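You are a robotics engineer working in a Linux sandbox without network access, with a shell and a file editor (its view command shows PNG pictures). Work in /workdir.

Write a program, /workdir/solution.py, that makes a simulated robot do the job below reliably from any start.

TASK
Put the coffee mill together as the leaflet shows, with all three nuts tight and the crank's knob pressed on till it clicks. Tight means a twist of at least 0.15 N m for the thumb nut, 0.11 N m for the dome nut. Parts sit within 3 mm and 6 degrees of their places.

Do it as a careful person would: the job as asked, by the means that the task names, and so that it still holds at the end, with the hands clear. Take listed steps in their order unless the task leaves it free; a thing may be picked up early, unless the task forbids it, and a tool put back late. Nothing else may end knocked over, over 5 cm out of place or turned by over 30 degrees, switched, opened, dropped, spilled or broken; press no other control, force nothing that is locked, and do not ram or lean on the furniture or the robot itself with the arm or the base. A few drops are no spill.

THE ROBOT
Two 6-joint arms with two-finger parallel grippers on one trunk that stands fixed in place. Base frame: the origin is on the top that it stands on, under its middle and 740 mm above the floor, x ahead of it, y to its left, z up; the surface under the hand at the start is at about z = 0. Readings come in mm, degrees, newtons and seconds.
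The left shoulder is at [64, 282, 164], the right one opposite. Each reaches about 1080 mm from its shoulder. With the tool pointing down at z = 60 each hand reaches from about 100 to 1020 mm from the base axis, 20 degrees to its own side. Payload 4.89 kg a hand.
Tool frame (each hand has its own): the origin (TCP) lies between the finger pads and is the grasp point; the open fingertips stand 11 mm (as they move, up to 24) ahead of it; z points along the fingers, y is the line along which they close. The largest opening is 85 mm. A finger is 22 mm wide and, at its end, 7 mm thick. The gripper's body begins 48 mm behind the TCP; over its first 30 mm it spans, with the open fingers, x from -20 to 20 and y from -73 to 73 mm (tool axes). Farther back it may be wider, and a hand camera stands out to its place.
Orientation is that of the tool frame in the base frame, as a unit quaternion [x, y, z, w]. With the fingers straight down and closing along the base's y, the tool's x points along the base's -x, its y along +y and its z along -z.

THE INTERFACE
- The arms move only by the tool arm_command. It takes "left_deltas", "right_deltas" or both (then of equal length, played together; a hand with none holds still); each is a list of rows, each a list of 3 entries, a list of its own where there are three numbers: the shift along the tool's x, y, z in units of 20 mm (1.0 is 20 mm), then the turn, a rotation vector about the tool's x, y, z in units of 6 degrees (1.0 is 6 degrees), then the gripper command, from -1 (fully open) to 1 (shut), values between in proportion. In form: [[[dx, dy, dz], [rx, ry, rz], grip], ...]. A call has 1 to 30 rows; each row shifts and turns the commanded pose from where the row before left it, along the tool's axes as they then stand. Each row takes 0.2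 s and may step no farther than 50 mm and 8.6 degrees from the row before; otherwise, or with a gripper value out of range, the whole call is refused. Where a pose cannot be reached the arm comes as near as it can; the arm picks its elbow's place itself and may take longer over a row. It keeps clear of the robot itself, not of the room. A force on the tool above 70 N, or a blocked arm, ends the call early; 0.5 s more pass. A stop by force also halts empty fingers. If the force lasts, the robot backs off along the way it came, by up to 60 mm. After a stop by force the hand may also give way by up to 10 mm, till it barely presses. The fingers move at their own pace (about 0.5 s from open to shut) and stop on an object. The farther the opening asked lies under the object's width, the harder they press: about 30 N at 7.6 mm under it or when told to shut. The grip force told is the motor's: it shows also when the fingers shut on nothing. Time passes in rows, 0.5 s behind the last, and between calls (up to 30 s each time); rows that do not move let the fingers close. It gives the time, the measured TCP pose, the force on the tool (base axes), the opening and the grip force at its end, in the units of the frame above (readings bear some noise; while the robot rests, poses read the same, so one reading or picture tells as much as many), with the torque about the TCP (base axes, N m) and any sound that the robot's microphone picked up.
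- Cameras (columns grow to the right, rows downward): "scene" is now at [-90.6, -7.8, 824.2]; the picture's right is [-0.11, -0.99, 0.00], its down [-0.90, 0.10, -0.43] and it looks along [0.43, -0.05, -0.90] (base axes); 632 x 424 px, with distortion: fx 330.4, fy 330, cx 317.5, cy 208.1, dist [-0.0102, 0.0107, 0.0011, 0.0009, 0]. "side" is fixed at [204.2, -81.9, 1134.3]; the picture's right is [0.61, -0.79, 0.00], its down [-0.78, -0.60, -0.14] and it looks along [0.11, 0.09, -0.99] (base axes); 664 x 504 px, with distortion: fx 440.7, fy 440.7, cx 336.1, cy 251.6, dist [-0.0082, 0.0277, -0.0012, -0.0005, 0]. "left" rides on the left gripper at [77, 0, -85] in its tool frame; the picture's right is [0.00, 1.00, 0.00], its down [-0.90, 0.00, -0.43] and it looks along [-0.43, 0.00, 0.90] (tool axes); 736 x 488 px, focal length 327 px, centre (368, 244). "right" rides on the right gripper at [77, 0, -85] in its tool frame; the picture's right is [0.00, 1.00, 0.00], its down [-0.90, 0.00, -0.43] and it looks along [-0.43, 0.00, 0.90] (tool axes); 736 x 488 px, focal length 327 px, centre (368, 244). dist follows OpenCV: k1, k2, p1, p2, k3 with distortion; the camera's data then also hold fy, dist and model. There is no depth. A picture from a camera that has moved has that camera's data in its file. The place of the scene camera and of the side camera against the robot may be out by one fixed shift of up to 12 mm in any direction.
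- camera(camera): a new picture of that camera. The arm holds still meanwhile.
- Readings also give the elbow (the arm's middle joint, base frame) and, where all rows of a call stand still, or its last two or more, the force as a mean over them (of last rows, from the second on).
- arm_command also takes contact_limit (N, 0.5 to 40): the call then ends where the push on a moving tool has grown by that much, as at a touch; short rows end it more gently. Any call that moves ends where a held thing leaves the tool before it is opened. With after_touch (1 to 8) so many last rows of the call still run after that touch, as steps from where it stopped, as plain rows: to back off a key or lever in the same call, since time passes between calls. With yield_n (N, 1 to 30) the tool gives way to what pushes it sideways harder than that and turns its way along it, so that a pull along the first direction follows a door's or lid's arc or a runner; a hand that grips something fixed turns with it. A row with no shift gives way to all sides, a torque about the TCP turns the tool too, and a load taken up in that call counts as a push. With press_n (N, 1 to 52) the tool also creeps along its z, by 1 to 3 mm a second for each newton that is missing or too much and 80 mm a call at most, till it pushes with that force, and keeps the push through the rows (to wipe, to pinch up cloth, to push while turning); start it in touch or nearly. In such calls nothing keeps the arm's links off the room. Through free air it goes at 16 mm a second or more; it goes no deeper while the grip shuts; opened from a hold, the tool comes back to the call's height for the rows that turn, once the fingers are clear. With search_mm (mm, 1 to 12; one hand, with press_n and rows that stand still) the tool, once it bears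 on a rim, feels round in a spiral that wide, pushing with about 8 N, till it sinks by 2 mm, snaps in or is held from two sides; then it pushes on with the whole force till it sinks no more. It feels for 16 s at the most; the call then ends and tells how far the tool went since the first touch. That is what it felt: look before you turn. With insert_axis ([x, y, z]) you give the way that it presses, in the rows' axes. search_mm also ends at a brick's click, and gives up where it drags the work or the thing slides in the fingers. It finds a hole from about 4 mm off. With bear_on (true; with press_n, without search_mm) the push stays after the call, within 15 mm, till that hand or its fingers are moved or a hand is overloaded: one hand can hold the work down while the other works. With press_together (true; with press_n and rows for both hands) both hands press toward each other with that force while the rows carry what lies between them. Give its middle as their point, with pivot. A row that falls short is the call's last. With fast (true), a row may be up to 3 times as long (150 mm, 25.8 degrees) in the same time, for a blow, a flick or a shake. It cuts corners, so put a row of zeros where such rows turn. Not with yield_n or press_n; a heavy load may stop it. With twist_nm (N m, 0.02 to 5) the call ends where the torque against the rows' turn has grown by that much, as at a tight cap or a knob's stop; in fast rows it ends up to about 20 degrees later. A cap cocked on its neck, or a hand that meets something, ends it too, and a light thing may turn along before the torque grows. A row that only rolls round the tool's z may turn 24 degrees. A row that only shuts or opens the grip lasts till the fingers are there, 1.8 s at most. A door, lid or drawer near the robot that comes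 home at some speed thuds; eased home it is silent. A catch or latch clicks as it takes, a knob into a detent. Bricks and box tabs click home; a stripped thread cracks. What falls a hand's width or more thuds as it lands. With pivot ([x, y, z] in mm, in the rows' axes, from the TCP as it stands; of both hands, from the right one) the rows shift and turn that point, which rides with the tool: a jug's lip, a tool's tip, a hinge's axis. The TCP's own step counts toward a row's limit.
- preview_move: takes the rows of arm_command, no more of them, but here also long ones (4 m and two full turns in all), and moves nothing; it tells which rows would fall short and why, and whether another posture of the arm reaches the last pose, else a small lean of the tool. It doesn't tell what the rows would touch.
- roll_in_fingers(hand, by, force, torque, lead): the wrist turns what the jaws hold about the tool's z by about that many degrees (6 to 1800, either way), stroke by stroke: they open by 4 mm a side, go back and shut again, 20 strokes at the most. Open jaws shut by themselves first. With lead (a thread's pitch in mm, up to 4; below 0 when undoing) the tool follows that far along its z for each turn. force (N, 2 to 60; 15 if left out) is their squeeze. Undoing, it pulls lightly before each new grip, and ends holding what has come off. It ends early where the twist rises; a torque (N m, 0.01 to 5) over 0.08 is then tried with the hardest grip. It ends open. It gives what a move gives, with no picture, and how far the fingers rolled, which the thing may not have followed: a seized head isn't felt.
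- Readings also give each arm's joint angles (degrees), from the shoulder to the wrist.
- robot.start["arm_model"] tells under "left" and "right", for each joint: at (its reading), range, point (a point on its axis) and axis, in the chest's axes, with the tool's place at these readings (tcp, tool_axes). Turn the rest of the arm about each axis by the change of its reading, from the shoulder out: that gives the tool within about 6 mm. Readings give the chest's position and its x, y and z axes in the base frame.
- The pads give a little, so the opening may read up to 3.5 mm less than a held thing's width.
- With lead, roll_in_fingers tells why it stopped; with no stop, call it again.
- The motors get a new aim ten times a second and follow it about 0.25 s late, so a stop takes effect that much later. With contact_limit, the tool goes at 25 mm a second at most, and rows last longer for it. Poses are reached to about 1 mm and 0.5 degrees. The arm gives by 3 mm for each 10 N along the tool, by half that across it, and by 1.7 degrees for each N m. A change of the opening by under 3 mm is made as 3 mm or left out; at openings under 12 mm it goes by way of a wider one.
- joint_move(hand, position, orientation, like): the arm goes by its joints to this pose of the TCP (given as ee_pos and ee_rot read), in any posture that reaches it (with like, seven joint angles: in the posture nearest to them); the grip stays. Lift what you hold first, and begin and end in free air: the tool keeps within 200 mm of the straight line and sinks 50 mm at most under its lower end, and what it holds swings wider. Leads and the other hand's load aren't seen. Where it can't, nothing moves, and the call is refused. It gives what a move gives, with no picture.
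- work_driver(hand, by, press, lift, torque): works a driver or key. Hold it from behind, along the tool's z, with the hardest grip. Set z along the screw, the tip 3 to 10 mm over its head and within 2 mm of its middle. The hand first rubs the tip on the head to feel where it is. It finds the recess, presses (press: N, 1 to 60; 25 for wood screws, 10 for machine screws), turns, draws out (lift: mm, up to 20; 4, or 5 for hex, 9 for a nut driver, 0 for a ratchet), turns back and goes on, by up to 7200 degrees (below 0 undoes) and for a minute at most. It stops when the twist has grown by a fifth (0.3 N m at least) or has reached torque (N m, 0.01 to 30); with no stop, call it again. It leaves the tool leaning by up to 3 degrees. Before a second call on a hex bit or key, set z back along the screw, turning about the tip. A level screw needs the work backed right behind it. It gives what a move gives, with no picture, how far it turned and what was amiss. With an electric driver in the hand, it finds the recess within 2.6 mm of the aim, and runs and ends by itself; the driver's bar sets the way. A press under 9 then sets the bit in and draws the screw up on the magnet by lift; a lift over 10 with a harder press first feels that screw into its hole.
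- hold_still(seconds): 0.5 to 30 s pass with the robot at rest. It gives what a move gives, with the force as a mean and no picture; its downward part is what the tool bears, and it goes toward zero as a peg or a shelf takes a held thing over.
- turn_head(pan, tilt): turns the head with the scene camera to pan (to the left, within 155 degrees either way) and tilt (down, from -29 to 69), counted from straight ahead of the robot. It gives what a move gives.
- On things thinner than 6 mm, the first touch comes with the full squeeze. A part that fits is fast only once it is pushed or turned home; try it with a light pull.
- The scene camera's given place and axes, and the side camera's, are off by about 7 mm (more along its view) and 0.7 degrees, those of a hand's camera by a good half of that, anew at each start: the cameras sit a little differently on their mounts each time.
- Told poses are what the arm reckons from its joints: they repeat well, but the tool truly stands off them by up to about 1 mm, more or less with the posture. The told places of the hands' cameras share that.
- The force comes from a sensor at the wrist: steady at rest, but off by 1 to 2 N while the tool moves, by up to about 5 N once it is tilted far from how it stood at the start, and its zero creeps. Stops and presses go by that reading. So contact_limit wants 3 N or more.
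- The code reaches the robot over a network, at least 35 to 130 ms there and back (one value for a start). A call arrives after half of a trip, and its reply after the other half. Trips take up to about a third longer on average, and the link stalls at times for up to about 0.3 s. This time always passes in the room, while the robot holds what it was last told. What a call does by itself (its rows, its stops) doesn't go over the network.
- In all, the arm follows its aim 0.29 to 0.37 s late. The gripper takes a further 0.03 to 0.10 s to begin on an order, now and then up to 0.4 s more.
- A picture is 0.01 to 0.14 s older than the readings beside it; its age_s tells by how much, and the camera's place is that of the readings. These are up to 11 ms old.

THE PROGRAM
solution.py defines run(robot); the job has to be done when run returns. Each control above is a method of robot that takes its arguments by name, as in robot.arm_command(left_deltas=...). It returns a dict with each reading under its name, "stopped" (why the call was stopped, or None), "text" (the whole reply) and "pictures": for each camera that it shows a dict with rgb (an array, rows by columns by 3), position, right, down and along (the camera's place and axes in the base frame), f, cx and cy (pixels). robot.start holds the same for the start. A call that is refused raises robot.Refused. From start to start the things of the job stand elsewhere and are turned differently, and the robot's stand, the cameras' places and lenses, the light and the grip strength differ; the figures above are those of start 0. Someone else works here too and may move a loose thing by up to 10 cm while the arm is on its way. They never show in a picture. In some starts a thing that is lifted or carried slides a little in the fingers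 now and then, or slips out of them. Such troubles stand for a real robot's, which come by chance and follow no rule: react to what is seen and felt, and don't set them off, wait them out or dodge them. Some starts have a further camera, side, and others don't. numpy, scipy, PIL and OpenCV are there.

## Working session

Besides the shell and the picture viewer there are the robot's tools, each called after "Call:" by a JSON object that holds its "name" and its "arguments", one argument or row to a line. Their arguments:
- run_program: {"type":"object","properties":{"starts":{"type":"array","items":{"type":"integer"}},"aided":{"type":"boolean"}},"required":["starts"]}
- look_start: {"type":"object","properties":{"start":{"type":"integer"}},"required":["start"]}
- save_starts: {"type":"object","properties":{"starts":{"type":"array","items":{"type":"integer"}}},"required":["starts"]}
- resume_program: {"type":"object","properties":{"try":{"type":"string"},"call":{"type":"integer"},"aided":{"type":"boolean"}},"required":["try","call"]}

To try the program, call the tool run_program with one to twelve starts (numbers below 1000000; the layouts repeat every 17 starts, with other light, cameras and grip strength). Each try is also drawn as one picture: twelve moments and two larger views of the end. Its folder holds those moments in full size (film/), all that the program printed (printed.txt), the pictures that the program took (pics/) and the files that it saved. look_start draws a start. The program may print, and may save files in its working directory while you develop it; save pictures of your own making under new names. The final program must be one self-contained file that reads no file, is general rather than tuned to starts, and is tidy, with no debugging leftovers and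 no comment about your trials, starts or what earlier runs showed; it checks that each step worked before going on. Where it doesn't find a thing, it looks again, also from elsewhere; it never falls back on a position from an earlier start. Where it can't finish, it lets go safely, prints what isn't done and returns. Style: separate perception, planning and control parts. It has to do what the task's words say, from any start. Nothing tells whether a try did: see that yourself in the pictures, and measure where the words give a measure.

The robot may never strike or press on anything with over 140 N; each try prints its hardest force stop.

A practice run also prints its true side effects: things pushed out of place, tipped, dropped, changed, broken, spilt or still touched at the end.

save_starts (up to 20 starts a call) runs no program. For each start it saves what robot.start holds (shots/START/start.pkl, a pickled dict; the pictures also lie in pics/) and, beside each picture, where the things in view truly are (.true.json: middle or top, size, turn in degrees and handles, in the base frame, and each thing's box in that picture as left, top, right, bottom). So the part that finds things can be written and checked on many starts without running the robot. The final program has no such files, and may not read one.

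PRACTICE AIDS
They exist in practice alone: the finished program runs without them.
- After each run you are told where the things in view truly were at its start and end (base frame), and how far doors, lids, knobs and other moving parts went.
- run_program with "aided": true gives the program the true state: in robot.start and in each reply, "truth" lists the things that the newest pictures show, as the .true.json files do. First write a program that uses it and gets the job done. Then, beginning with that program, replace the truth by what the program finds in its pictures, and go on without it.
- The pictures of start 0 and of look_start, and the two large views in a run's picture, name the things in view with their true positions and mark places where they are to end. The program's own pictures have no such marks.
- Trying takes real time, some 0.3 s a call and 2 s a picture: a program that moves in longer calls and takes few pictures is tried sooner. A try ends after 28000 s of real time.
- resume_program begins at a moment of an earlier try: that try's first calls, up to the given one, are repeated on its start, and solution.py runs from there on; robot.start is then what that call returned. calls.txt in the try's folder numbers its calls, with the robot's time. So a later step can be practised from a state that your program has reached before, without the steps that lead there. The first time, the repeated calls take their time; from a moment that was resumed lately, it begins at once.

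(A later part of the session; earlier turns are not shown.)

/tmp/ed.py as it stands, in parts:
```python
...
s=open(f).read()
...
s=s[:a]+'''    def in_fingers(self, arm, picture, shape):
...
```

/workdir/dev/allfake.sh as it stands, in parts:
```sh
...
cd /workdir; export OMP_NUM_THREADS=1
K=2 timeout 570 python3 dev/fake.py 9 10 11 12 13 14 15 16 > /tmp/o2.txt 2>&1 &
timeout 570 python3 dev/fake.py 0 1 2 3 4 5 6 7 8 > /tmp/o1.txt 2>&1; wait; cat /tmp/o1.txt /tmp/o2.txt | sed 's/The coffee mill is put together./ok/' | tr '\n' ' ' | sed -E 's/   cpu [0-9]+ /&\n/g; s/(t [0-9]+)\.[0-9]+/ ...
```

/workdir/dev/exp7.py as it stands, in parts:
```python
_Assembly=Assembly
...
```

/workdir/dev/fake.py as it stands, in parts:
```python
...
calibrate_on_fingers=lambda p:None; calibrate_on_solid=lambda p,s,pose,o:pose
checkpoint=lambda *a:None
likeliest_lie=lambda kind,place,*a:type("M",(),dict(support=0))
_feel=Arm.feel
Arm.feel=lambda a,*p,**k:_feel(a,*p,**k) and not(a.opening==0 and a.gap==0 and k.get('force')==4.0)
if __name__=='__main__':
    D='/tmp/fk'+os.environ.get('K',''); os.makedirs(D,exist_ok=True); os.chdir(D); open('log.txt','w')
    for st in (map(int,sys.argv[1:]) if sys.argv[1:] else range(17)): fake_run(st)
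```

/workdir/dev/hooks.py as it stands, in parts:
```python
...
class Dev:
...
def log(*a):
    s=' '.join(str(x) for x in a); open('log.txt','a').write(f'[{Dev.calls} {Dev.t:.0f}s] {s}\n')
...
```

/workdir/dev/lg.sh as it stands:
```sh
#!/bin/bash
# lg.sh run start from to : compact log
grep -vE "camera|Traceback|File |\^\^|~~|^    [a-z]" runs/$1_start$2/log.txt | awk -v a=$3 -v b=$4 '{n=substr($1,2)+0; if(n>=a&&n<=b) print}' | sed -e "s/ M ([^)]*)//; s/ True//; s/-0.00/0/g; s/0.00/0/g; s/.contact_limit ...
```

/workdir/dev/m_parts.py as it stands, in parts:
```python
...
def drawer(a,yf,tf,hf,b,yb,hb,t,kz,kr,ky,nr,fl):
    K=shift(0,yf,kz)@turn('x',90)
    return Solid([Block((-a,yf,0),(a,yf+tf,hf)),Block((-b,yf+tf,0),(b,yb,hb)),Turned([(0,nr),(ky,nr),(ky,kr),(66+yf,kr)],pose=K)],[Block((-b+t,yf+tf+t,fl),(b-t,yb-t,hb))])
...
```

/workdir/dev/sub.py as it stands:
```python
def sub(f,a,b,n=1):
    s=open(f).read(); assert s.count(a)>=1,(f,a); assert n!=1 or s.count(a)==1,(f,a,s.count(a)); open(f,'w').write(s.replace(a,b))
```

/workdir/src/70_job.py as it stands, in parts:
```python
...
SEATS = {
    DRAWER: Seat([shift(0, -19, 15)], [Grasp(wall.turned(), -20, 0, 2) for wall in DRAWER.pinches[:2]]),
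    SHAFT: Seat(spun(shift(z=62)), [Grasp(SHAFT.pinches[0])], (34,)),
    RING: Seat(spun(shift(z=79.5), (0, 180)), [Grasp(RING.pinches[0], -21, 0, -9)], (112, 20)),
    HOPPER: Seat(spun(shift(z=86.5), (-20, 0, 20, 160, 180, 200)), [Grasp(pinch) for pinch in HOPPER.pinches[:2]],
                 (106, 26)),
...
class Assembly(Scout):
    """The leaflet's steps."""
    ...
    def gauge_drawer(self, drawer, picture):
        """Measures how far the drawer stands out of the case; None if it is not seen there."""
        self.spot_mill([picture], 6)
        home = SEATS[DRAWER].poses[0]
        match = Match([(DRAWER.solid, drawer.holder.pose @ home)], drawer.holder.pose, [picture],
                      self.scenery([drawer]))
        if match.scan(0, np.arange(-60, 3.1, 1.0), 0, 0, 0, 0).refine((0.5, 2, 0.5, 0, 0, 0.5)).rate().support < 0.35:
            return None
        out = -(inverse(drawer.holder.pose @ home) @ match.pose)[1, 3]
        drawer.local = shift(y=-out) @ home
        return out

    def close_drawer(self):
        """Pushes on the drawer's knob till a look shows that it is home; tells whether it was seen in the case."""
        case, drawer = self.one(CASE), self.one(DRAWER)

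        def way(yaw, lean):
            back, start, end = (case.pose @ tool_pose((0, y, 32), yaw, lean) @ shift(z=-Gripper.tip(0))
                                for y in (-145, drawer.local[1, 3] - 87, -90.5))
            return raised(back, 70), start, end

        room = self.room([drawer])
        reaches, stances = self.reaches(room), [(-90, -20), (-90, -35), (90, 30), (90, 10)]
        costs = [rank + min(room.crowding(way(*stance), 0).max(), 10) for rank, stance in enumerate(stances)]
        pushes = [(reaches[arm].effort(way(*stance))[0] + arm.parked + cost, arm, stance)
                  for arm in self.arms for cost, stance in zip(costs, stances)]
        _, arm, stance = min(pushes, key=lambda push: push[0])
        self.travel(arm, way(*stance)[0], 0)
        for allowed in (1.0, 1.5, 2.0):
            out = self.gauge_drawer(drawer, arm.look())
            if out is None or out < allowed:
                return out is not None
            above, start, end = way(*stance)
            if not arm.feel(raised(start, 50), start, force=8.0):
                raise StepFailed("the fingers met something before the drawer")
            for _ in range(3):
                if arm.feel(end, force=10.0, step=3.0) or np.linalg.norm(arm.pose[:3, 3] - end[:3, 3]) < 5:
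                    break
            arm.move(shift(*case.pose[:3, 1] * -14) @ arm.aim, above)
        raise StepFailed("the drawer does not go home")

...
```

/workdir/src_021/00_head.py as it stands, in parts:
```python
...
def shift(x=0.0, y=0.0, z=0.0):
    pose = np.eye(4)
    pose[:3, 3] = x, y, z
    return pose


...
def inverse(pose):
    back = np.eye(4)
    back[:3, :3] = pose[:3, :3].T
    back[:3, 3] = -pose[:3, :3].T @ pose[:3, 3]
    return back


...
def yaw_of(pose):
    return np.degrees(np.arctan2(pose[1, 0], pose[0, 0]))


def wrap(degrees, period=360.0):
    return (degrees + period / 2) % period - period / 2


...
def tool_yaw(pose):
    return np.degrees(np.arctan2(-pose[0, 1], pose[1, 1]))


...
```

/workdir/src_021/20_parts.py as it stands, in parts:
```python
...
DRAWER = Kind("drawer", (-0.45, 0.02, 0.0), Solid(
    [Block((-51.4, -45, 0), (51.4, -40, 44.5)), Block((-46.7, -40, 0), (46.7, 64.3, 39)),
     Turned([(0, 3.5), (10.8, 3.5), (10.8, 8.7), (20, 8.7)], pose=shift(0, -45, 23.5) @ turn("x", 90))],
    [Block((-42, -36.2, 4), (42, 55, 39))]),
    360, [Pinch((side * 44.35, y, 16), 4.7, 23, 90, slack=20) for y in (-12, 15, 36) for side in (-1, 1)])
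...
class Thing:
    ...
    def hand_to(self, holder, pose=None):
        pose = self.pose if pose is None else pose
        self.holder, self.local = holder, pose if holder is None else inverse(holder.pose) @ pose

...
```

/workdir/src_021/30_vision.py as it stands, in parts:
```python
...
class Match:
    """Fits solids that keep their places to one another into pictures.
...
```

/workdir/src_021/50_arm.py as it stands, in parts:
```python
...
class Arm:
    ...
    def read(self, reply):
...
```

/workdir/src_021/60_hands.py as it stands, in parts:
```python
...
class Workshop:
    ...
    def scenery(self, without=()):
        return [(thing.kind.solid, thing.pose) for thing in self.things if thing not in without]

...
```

```bash
cd /workdir; python3 - <<'E'
exec(open('dev/sub.py').read())
f='src/70_job.py'
sub(f,"[(-90, -20), (-90, -35), (90, 30), (90, 10)]","[(-90, -28), (-90, -18), (90, 30), (90, 10)]")
sub(f,'''        home = SEATS[DRAWER].poses[0]
        match = Match([(DRAWER.solid, drawer.holder.pose @ home)], drawer.holder.pose, [picture],
                      self.scenery([drawer]))
''','''        home = drawer.holder.pose @ SEATS[DRAWER].poses[0]
        match = Match([(DRAWER.solid, home)], home, [picture], self.scenery([drawer]))
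''')
sub(f,'''        out = -(inverse(drawer.holder.pose @ home) @ match.pose)[1, 3]
        drawer.local = shift(y=-out) @ home
''','''        out = -(inverse(home) @ match.pose)[1, 3]
        drawer.hand_to(drawer.holder, home @ shift(y=-out))
''')
sub('dev/fake.py',"checkpoint=lambda *a:None\n",'''checkpoint=lambda *a:None
_gd=_Assembly.gauge_drawer
def _gauge(s,d,p):
    s.toggle=not getattr(s,'toggle',False)
    if s.toggle: log('   PUSH lean',round(np.degrees(np.arccos(-p.tool[2,2]))),round(wrap(tool_yaw(p.tool)-yaw_of(d.pose)))); return 5.0
    d.local=SEATS[DRAWER].poses[0]; return 0.0
Assembly.gauge_drawer=_gauge
''')
open('dev/exp8.py','w').write('''
_gauge_drawer=_Assembly.gauge_drawer; _check_drawer=_Assembly.check_drawer
def _g(s,d,p):
    Dev.sup=[]; r=_gauge_drawer(s,d,p); log('    DRAWER out',r if r is None else round(r,2),'sup',*[f'{a:.2f}/{b:.2f}' for a,b in Dev.sup],'lean %.0f'%np.degrees(np.arccos(-p.tool[2,2])))
    if getattr(s,'force_push',False) and r is not None: s.force_push=False; return max(r,1.1)
    return r
def _c(s): s.force_push=True; return _check_drawer(s)
_Assembly.gauge_drawer=_g; _Assembly.check_drawer=_c
''')
E
./build.sh dev/hooks.py dev/exp7.py dev/exp8.py; dev/allfake.sh; grep -h "PUSH\|=====" /tmp/fk/log.txt /tmp/fk2/log.txt | sed 's/\[.*\]//' | tr '\n' ' '
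```

```text
2561 solution.py
0 ok t 741 calls 322 cpu 50    cpu 51 
1 ok t 714 calls 310 cpu 90    cpu 41 
2 ok t 711 calls 312 cpu 121    cpu 32 
3 ok t 663 calls 296 cpu 156    cpu 36 
4 ok t 753 calls 331 cpu 198    cpu 42 
5 ok t 703 calls 309 cpu 232    cpu 35 
6 ok t 729 calls 316 cpu 274    cpu 42 
7 ok t 802 calls 355 cpu 329    cpu 55 
8 ok t 771 calls 342 cpu 382    cpu 54 
9 ok t 723 calls 313 cpu 47    cpu 48 
10 ok t 701 calls 307 cpu 86    cpu 39 
11 ok t 754 calls 325 cpu 129    cpu 44 
12 ok t 676 calls 293 cpu 155    cpu 26 
13 ok t 713 calls 314 cpu 191    cpu 37 
14 ok t 722 calls 315 cpu 228    cpu 38 
15 ok t 753 calls 326 cpu 276    cpu 49 
16 ok t 701 calls 306 cpu 306    cpu 30 
=========== 0     PUSH lean 18 -90     PUSH lean 28 -90 =========== 1     PUSH lean 28 -90     PUSH lean 28 -90 =========== 2     PUSH lean 28 -90     PUSH lean 28 -90 =========== 3     PUSH lean 18 -90     PUSH lean 18 -90 =========== 4     PUSH lean 28 -90     PUSH lean 28 -90 =========== 5     PUSH lean 28 -90     PUSH lean 28 -90 =========== 6     PUSH lean 28 -90     PUSH lean 28 -90 =========== 7     PUSH lean 18 -90     PUSH lean 28 -90 =========== 8     PUSH lean 28 -90     PUSH lean 28 -90 =========== 9     PUSH lean 28 -90     PUSH lean 28 -90 =========== 10     PUSH lean 28 -90     PUSH lean 28 -90 =========== 11     PUSH lean 18 -90     PUSH lean 18 -90 =========== 12     PUSH lean 28 -90     PUSH lean 28 -90 =========== 13     PUSH lean 28 -90     PUSH lean 28 -90 =========== 14     PUSH lean 28 -90     PUSH lean 28 -90 =========== 15     PUSH lean 18 -90     PUSH lean 28 -90 =========== 16     PUSH lean 28 -90     PUSH lean 28 -90 
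```

Call:
{"name": "run_program", "arguments": {
  "starts": [62,53,123,32,33,52,54,56],
  "aided": true
}}

```text
start 62: the program ran to its end; ended at 1312 s after 482 calls; force stops 0; side effects: none; picture: runs/022_start62/film.png
truly, at the start (base frame, mm): coffee mill case middle [330.0, -40.0, 74.0], turned -90.0 degrees; grounds drawer middle [271.0, 123.0, 23.0], turned 171.0 degrees; burr shaft middle [357.0, -201.0, 58.0], turned -57.0 degrees; copper hopper middle [470.0, -302.0, 20.0], turned 116.0 degrees; mill bridge middle [439.0, 320.0, 5.0], turned -106.0 degrees; nylon bush middle [314.0, 369.0, 5.0], turned -102.0 degrees; setting wheel middle [343.0, -296.0, 4.0], turned -81.0 degrees; mill crank middle [107.0, 234.0, 13.0], turned -130.0 degrees; thumb nut middle [246.0, 311.0, 7.0], turned 23.0 degrees; thumb nut middle [208.0, -78.0, 7.0], turned 28.0 degrees; dome nut middle [184.0, -224.0, 10.0], turned -153.0 degrees; crank knob middle [280.0, -181.0, 15.0], turned -129.0 degrees; mill leaflet middle [588.0, -8.0, 133.0], turned -91.0 degrees
truly, at the end (base frame, mm): coffee mill case middle [335.0, -40.0, 74.0], turned -90.0 degrees; grounds drawer middle [315.0, -40.0, 37.0], turned -90.0 degrees; burr shaft middle [335.0, -40.0, 121.0], turned 174.0 degrees; ring burr middle [335.0, -41.0, 90.0], turned 32.0 degrees; copper hopper middle [335.0, -41.0, 107.0], turned 146.0 degrees; mill bridge middle [335.0, -39.0, 134.0], turned -90.0 degrees; nylon bush middle [335.0, -40.0, 143.0], turned 178.0 degrees; setting wheel middle [335.0, -40.0, 152.0], turned -102.0 degrees; mill crank middle [378.0, -39.0, 170.0], turned 0.0 degrees; thumb nut middle [335.0, 15.0, 146.0], turned 155.0 degrees; thumb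 nut middle [334.0, -95.0, 146.0], turned 88.0 degrees; dome nut middle [336.0, -40.0, 180.0], turned 110.0 degrees; crank knob middle [421.0, -39.0, 188.0], turned 125.0 degrees; spacer sleeve middle [445.0, 485.0, 22.0], turned 90.0 degrees; espresso coffee pod middle [345.0, 433.0, 22.0], turned -64.0 degrees; espresso coffee pod middle [345.0, 515.0, 22.0], turned -81.0 degrees
Trying again: the burr shaft slipped out of the fingers.
Trying again: the ring burr slipped out of the fingers.
The coffee mill is put together.
t 1311.8 calls 482 cpu 228

start 53: the program ran to its end; ended at 1095 s after 401 calls; force stops 0; side effects: none; picture: runs/022_start53/film.png
truly, at the start (base frame, mm): coffee mill case middle [412.0, -80.0, 74.0], turned -1.0 degrees; grounds drawer middle [198.0, 64.0, 23.0], turned -91.0 degrees; burr shaft middle [309.0, -155.0, 58.0], turned -165.0 degrees; ring burr middle [574.0, -364.0, 10.0], turned -31.0 degrees; copper hopper middle [435.0, -337.0, 20.0], turned 90.0 degrees; mill bridge middle [348.0, 159.0, 5.0], turned 76.0 degrees; nylon bush middle [92.0, 264.0, 5.0], turned -50.0 degrees; setting wheel middle [228.0, -307.0, 4.0], turned 133.0 degrees; mill crank middle [455.0, 246.0, 13.0], turned 106.0 degrees; thumb nut middle [207.0, -40.0, 7.0], turned -8.0 degrees; thumb nut middle [305.0, 352.0, 7.0], turned 164.0 degrees; dome nut middle [147.0, -190.0, 10.0], turned 40.0 degrees; crank knob middle [351.0, -244.0, 15.0], turned 84.0 degrees; mill leaflet middle [618.0, -22.0, 133.0], turned -87.0 degrees; tap leaflet middle [434.0, -770.0, 133.0], turned -90.0 degrees
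truly, at the end (base frame, mm): coffee mill case middle [397.0, 3.0, 74.0], turned 14.0 degrees; grounds drawer middle [402.0, -15.0, 37.0], turned 14.0 degrees; burr shaft middle [397.0, 4.0, 121.0], turned 7.0 degrees; ring burr middle [397.0, 4.0, 90.0], turned 59.0 degrees; copper hopper middle [398.0, 4.0, 107.0], turned 95.0 degrees; mill bridge middle [397.0, 3.0, 134.0], turned 13.0 degrees; nylon bush middle [397.0, 3.0, 143.0], turned -96.0 degrees; setting wheel middle [397.0, 4.0, 152.0], turned 69.0 degrees; mill crank middle [387.0, 45.0, 170.0], turned 103.0 degrees; thumb nut middle [451.0, 17.0, 146.0], turned 170.0 degrees; thumb nut middle [344.0, -10.0, 146.0], turned 22.0 degrees; dome nut middle [397.0, 4.0, 180.0], turned 43.0 degrees; crank knob middle [377.0, 87.0, 188.0], turned 137.0 degrees; spacer sleeve middle [445.0, 485.0, 22.0], turned 90.0 degrees; espresso coffee pod middle [345.0, 433.0, 22.0], turned -64.0 degrees; espresso coffee pod middle [345.0, 515.0, 22.0], turned -81.0 degrees
Trying again: the drawer is no longer in its place.
The coffee mill is put together.
t 1094.5 calls 401 cpu 197

start 123: the program ran to its end; ended at 384 s after 161 calls; force stops 0; side effects: none; picture: runs/022_start123/film.png
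truly, at the start (base frame, mm): coffee mill case middle [238.0, -101.0, 74.0], turned 112.0 degrees; grounds drawer middle [219.0, 95.0, 23.0], turned 47.0 degrees; burr shaft middle [179.0, -291.0, 58.0], turned 180.0 degrees; ring burr middle [492.0, -488.0, 10.0], turned 178.0 degrees; copper hopper middle [420.0, -223.0, 20.0], turned -83.0 degrees; mill bridge middle [480.0, -42.0, 5.0], turned 82.0 degrees; nylon bush middle [429.0, 200.0, 5.0], turned 142.0 degrees; setting wheel middle [388.0, -415.0, 4.0], turned 124.0 degrees; mill crank middle [409.0, 257.0, 13.0], turned 8.0 degrees; thumb nut middle [206.0, 284.0, 7.0], turned 17.0 degrees; thumb nut middle [485.0, 119.0, 7.0], turned 73.0 degrees; dome nut middle [394.0, -23.0, 10.0], turned 7.0 degrees; crank knob middle [346.0, -494.0, 15.0], turned 37.0 degrees; mill leaflet middle [627.0, -124.0, 133.0], turned -90.0 degrees
truly, at the end (base frame, mm): coffee mill case middle [233.0, -104.0, 74.0], turned 112.0 degrees; grounds drawer middle [251.0, -97.0, 37.0], turned 112.0 degrees; burr shaft middle [233.0, -103.0, 120.0], turned 157.0 degrees; ring burr middle [233.0, -103.0, 90.0], turned -100.0 degrees; copper hopper middle [232.0, -104.0, 107.0], turned -51.0 degrees; mill bridge middle [233.0, -104.0, 135.0], turned 112.0 degrees; nylon bush middle [429.0, 200.0, 5.0], turned 142.0 degrees; setting wheel middle [388.0, -415.0, 4.0], turned 124.0 degrees; mill crank middle [409.0, 257.0, 13.0], turned 8.0 degrees; thumb nut middle [206.0, 284.0, 7.0], turned 17.0 degrees; thumb nut middle [399.0, 110.0, 7.0], turned 74.0 degrees; dome nut middle [329.0, 51.0, 10.0], turned -9.0 degrees; crank knob middle [346.0, -494.0, 15.0], turned 37.0 degrees; spacer sleeve middle [445.0, 435.0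, 22.0], turned 90.0 degrees; espresso coffee pod middle [345.0, 465.0, 22.0], turned -81.0 degrees; espresso coffee pod middle [345.0, 383.0, 22.0], turned -64.0 degrees
Trying again: the thumb nut is not as it seemed: the fingers closed to 0.0 mm on it.
Trying again: the right arm has no clear way to [547. 108. 230.].
Trying again: the right arm has no clear way to [547. 108. 230.].
Trying again: the right arm has no clear way to [547. 108. 230.].
Trying again: the right arm has no clear way to [547. 108. 230.].
Trying again: the right arm has no clear way to [547. 108. 230.].
Trying again: the right arm has no clear way to [547. 108. 230.].
Trying again: the right arm has no clear way to [547. 108. 230.].
Trying again: the right arm has no clear way to [547. 108. 230.].
Stopped: the right arm has no clear way to [547. 108. 230.]. Not done: tighten the first thumb nut; tighten the second thumb nut; fit the bush; fit the setting wheel; fit the crank; tighten the dome nut; turn the crank as the leaflet shows; press on the knob; check the crank's direction; check that the drawer is shut.
t 383.6 calls 161 cpu 152

start 32: the program ran to its end; ended at 482 s after 177 calls; force stops 0; side effects: none; picture: runs/022_start32/film.png
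truly, at the start (base frame, mm): coffee mill case middle [265.0, -157.0, 74.0], turned -94.0 degrees; grounds drawer middle [241.0, 191.0, 23.0], turned -91.0 degrees; burr shaft middle [115.0, -9.0, 58.0], turned -10.0 degrees; ring burr middle [275.0, 21.0, 10.0], turned 119.0 degrees; copper hopper middle [395.0, -310.0, 20.0], turned -165.0 degrees; mill bridge middle [374.0, 365.0, 5.0], turned 15.0 degrees; nylon bush middle [117.0, 146.0, 5.0], turned -52.0 degrees; setting wheel middle [183.0, 27.0, 4.0], turned -63.0 degrees; mill crank middle [224.0, 356.0, 13.0], turned -47.0 degrees; thumb nut middle [349.0, 92.0, 7.0], turned 28.0 degrees; thumb nut middle [398.0, 104.0, 7.0], turned -143.0 degrees; dome nut middle [64.0, -216.0, 10.0], turned 87.0 degrees; crank knob middle [233.0, -396.0, 15.0], turned -8.0 degrees; mill leaflet middle [572.0, 11.0, 133.0], turned -87.0 degrees; tap leaflet middle [384.0, -720.0, 133.0], turned -90.0 degrees
truly, at the end (base frame, mm): coffee mill case middle [348.0, -78.0, 74.0], turned -76.0 degrees; grounds drawer middle [330.0, -83.0, 37.0], turned -76.0 degrees; burr shaft middle [115.0, -9.0, 58.0], turned -10.0 degrees; ring burr middle [275.0, 21.0, 10.0], turned 119.0 degrees; copper hopper middle [395.0, -310.0, 20.0], turned -165.0 degrees; mill bridge middle [374.0, 365.0, 5.0], turned 15.0 degrees; nylon bush middle [117.0, 146.0, 5.0], turned -52.0 degrees; setting wheel middle [183.0, 27.0, 4.0], turned -63.0 degrees; mill crank middle [224.0, 356.0, 13.0], turned -47.0 degrees; thumb nut middle [349.0, 92.0, 7.0], turned 28.0 degrees; thumb nut middle [398.0, 104.0, 7.0], turned -143.0 degrees; dome nut middle [64.0, -216.0, 10.0], turned 87.0 degrees; crank knob middle [233.0, -396.0, 15.0], turned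 -8.0 degrees; spacer sleeve middle [395.0, 535.0, 22.0], turned 90.0 degrees; espresso coffee pod middle [295.0, 483.0, 22.0], turned -64.0 degrees; tap leaflet middle [384.0, -720.0, 133.0], turned -90.0 degrees
Trying again: the case is no longer in its place.
Trying again: the case is no longer in its place.
Trying again: the case is no longer in its place.
Trying again: the case is no longer in its place.
Trying again: the case is no longer in its place.
Trying again: the case is no longer in its place.
Trying again: the case is no longer in its place.
Trying again: the case is no longer in its place.
Trying again: the case is no longer in its place.
Stopped: the case is no longer in its place. Not done: put in the drawer; fit the burr shaft; fit the ring burr; fit the hopper; fit the bridge; tighten the first thumb nut; tighten the second thumb nut; fit the bush; fit the setting wheel; fit the crank; tighten the dome nut; turn the crank as the leaflet shows; press on the knob; check the crank's direction; check that the drawer is shut.
t 481.8 calls 177 cpu 220

start 33: the program ran to its end; ended at 969 s after 366 calls; force stops 0; side effects: none; picture: runs/022_start33/film.png
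truly, at the start (base frame, mm): coffee mill case middle [259.0, -27.0, 74.0], turned 84.0 degrees; grounds drawer middle [224.0, 290.0, 23.0], turned 104.0 degrees; burr shaft middle [456.0, 1.0, 58.0], turned -65.0 degrees; ring burr middle [282.0, -216.0, 10.0], turned 75.0 degrees; copper hopper middle [409.0, -165.0, 20.0], turned 159.0 degrees; mill bridge middle [368.0, 13.0, 5.0], turned -98.0 degrees; nylon bush middle [136.0, 71.0, 5.0], turned -170.0 degrees; setting wheel middle [280.0, -404.0, 4.0], turned -128.0 degrees; mill crank middle [311.0, 117.0, 13.0], turned 83.0 degrees; thumb nut middle [281.0, -139.0, 7.0], turned -90.0 degrees; thumb nut middle [381.0, 254.0, 7.0], turned -75.0 degrees; dome nut middle [180.0, -235.0, 10.0], turned 85.0 degrees; crank knob middle [517.0, -347.0, 15.0], turned 46.0 degrees; mill leaflet middle [622.0, 21.0, 133.0], turned -89.0 degrees; tap leaflet middle [434.0, -770.0, 133.0], turned -90.0 degrees
truly, at the end (base frame, mm): coffee mill case middle [247.0, -28.0, 74.0], turned 88.0 degrees; grounds drawer middle [266.0, -29.0, 37.0], turned 88.0 degrees; burr shaft middle [246.0, -29.0, 121.0], turned -9.0 degrees; ring burr middle [247.0, -28.0, 90.0], turned 12.0 degrees; copper hopper middle [246.0, -29.0, 107.0], turned 143.0 degrees; mill bridge middle [246.0, -29.0, 134.0], turned -92.0 degrees; nylon bush middle [246.0, -28.0, 143.0], turned 161.0 degrees; setting wheel middle [246.0, -28.0, 152.0], turned -172.0 degrees; mill crank middle [204.0, -27.0, 170.0], turned 178.0 degrees; thumb nut middle [249.0, 27.0, 146.0], turned 40.0 degrees; thumb nut middle [245.0, -83.0, 146.0], turned 55.0 degrees; dome nut middle [245.0, -29.0, 180.0], turned -67.0 degrees; crank knob middle [160.0, -25.0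, 188.0], turned 43.0 degrees; spacer sleeve middle [445.0, 485.0, 22.0], turned 90.0 degrees; espresso coffee pod middle [345.0, 433.0, 22.0], turned -64.0 degrees; espresso coffee pod middle [345.0, 515.0, 22.0], turned -81.0 degrees
Trying again: the dome nut is not as it seemed: the fingers closed to 0.0 mm on it.
The coffee mill is put together.
t 968.8 calls 366 cpu 180

start 52: the program ran to its end; ended at 979 s after 357 calls; force stops 0; side effects: none; picture: runs/022_start52/film.png
truly, at the start (base frame, mm): coffee mill case middle [333.0, -72.0, 74.0], turned -97.0 degrees; grounds drawer middle [374.0, 89.0, 23.0], turned 87.0 degrees; burr shaft middle [329.0, -273.0, 58.0], turned 61.0 degrees; ring burr middle [150.0, 50.0, 10.0], turned 44.0 degrees; copper hopper middle [524.0, -351.0, 20.0], turned -133.0 degrees; mill bridge middle [252.0, 116.0, 5.0], turned -85.0 degrees; nylon bush middle [451.0, -13.0, 5.0], turned 54.0 degrees; setting wheel middle [208.0, -305.0, 4.0], turned -131.0 degrees; mill crank middle [125.0, 178.0, 13.0], turned -52.0 degrees; thumb nut middle [439.0, 193.0, 7.0], turned 86.0 degrees; thumb nut middle [304.0, 254.0, 7.0], turned -147.0 degrees; dome nut middle [219.0, -198.0, 10.0], turned -88.0 degrees; crank knob middle [322.0, -354.0, 15.0], turned -60.0 degrees; mill leaflet middle [623.0, -27.0, 133.0], turned -88.0 degrees
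truly, at the end (base frame, mm): coffee mill case middle [340.0, -73.0, 74.0], turned -97.0 degrees; grounds drawer middle [321.0, -71.0, 37.0], turned -97.0 degrees; burr shaft middle [340.0, -73.0, 121.0], turned -14.0 degrees; ring burr middle [340.0, -72.0, 90.0], turned 51.0 degrees; copper hopper middle [340.0, -72.0, 107.0], turned -65.0 degrees; mill bridge middle [340.0, -72.0, 135.0], turned -97.0 degrees; nylon bush middle [340.0, -72.0, 143.0], turned 31.0 degrees; setting wheel middle [340.0, -72.0, 152.0], turned -154.0 degrees; mill crank middle [382.0, -78.0, 171.0], turned -8.0 degrees; thumb nut middle [333.0, -127.0, 146.0], turned -168.0 degrees; thumb nut middle [347.0, -18.0, 146.0], turned -100.0 degrees; dome nut middle [341.0, -73.0, 180.0], turned -79.0 degrees; crank knob middle [425.0, -84.0, 188.0], turned -53.0 degrees; spacer sleeve middle [445.0, 485.0, 22.0], turned 90.0 degrees; espresso coffee pod middle [345.0, 433.0, 22.0], turned -64.0 degrees; espresso coffee pod middle [345.0, 515.0, 22.0], turned -81.0 degrees
The coffee mill is put together.
t 979.3 calls 357 cpu 182

start 54: the program ran to its end; ended at 434 s after 154 calls; force stops 0; side effects: none; picture: runs/022_start54/film.png
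truly, at the start (base frame, mm): coffee mill case middle [346.0, 45.0, 74.0], turned -99.0 degrees; grounds drawer middle [192.0, 4.0, 23.0], turned 178.0 degrees; burr shaft middle [87.0, -37.0, 58.0], turned -69.0 degrees; ring burr middle [418.0, 175.0, 10.0], turned -77.0 degrees; copper hopper middle [435.0, -94.0, 20.0], turned -91.0 degrees; mill bridge middle [426.0, 444.0, 5.0], turned 3.0 degrees; nylon bush middle [202.0, 153.0, 5.0], turned -90.0 degrees; setting wheel middle [335.0, -199.0, 4.0], turned 146.0 degrees; mill crank middle [168.0, 252.0, 13.0], turned 173.0 degrees; thumb nut middle [377.0, 382.0, 7.0], turned 9.0 degrees; thumb nut middle [300.0, 209.0, 7.0], turned 30.0 degrees; dome nut middle [457.0, -181.0, 10.0], turned -179.0 degrees; crank knob middle [186.0, -221.0, 15.0], turned 17.0 degrees; mill leaflet middle [623.0, 61.0, 133.0], turned -88.0 degrees; spacer sleeve middle [445.0, 585.0, 22.0], turned 90.0 degrees; espresso coffee pod middle [345.0, 533.0, 22.0], turned -64.0 degrees
truly, at the end (base frame, mm): coffee mill case middle [350.0, 44.0, 74.0], turned -98.0 degrees; grounds drawer middle [332.0, 48.0, 37.0], turned -98.0 degrees; burr shaft middle [87.0, -37.0, 58.0], turned -69.0 degrees; ring burr middle [418.0, 175.0, 10.0], turned -77.0 degrees; copper hopper middle [435.0, -94.0, 20.0], turned -91.0 degrees; mill bridge middle [426.0, 444.0, 5.0], turned 3.0 degrees; nylon bush middle [202.0, 153.0, 5.0], turned -90.0 degrees; setting wheel middle [335.0, -199.0, 4.0], turned 146.0 degrees; mill crank middle [168.0, 252.0, 13.0], turned 173.0 degrees; thumb nut middle [377.0, 382.0, 7.0], turned 9.0 degrees; thumb nut middle [300.0, 209.0, 7.0], turned 30.0 degrees; dome nut middle [457.0, -181.0, 10.0],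 turned -179.0 degrees; crank knob middle [186.0, -221.0, 15.0], turned 17.0 degrees; tap leaflet middle [434.0, -670.0, 133.0], turned -90.0 degrees; espresso coffee pod middle [345.0, 533.0, 22.0], turned -64.0 degrees; spacer sleeve middle [445.0, 585.0, 22.0], turned 90.0 degrees
Trying again: the case is no longer in its place.
Trying again: the case is no longer in its place.
Trying again: the case is no longer in its place.
Trying again: the case is no longer in its place.
Trying again: the case is no longer in its place.
Trying again: the case is no longer in its place.
Trying again: the case is no longer in its place.
Trying again: the case is no longer in its place.
Trying again: the case is no longer in its place.
Stopped: the case is no longer in its place. Not done: put in the drawer; fit the burr shaft; fit the ring burr; fit the hopper; fit the bridge; tighten the first thumb nut; tighten the second thumb nut; fit the bush; fit the setting wheel; fit the crank; tighten the dome nut; turn the crank as the leaflet shows; press on the knob; check the crank's direction; check that the drawer is shut.
t 434.3 calls 154 cpu 209

start 56: the program ran to its end; ended at 975 s after 374 calls; force stops 0; side effects: none; picture: runs/022_start56/film.png
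truly, at the start (base frame, mm): coffee mill case middle [346.0, -7.0, 74.0], turned 57.0 degrees; grounds drawer middle [81.0, 187.0, 23.0], turned 47.0 degrees; burr shaft middle [399.0, -381.0, 58.0], turned -173.0 degrees; ring burr middle [234.0, -341.0, 10.0], turned -92.0 degrees; copper hopper middle [386.0, -177.0, 20.0], turned -77.0 degrees; mill bridge middle [496.0, 263.0, 5.0], turned 63.0 degrees; nylon bush middle [374.0, 123.0, 5.0], turned 12.0 degrees; setting wheel middle [198.0, -75.0, 4.0], turned -136.0 degrees; mill crank middle [321.0, 233.0, 13.0], turned 74.0 degrees; thumb nut middle [472.0, 49.0, 7.0], turned 27.0 degrees; thumb nut middle [223.0, 10.0, 7.0], turned 89.0 degrees; dome nut middle [224.0, -160.0, 10.0], turned 116.0 degrees; crank knob middle [478.0, -320.0, 15.0], turned 117.0 degrees; mill leaflet middle [619.0, -90.0, 133.0], turned -90.0 degrees
truly, at the end (base frame, mm): coffee mill case middle [335.0, 8.0, 74.0], turned 38.0 degrees; grounds drawer middle [347.0, -7.0, 37.0], turned 38.0 degrees; burr shaft middle [334.0, 8.0, 121.0], turned -59.0 degrees; ring burr middle [335.0, 7.0, 90.0], turned -85.0 degrees; copper hopper middle [334.0, 8.0, 107.0], turned -52.0 degrees; mill bridge middle [334.0, 8.0, 134.0], turned 38.0 degrees; nylon bush middle [334.0, 8.0, 143.0], turned -17.0 degrees; setting wheel middle [334.0, 8.0, 152.0], turned -129.0 degrees; mill crank middle [309.0, 42.0, 170.0], turned 127.0 degrees; thumb nut middle [378.0, 42.0, 146.0], turned 165.0 degrees; thumb nut middle [291.0, -26.0, 146.0], turned -101.0 degrees; dome nut middle [334.0, 9.0, 180.0], turned 3.0 degrees; crank knob middle [282.0, 77.0, 188.0], turned 143.0 degrees; spacer sleeve middle [445.0, 435.0, 22.0], turned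 90.0 degrees; espresso coffee pod middle [345.0, 465.0, 22.0], turned -81.0 degrees; espresso coffee pod middle [345.0, 383.0, 22.0], turned -64.0 degrees
Trying again: the case is no longer in its place.
Trying again: the dome nut is no longer in its place.
The coffee mill is put together.
t 975.2 calls 374 cpu 193
```

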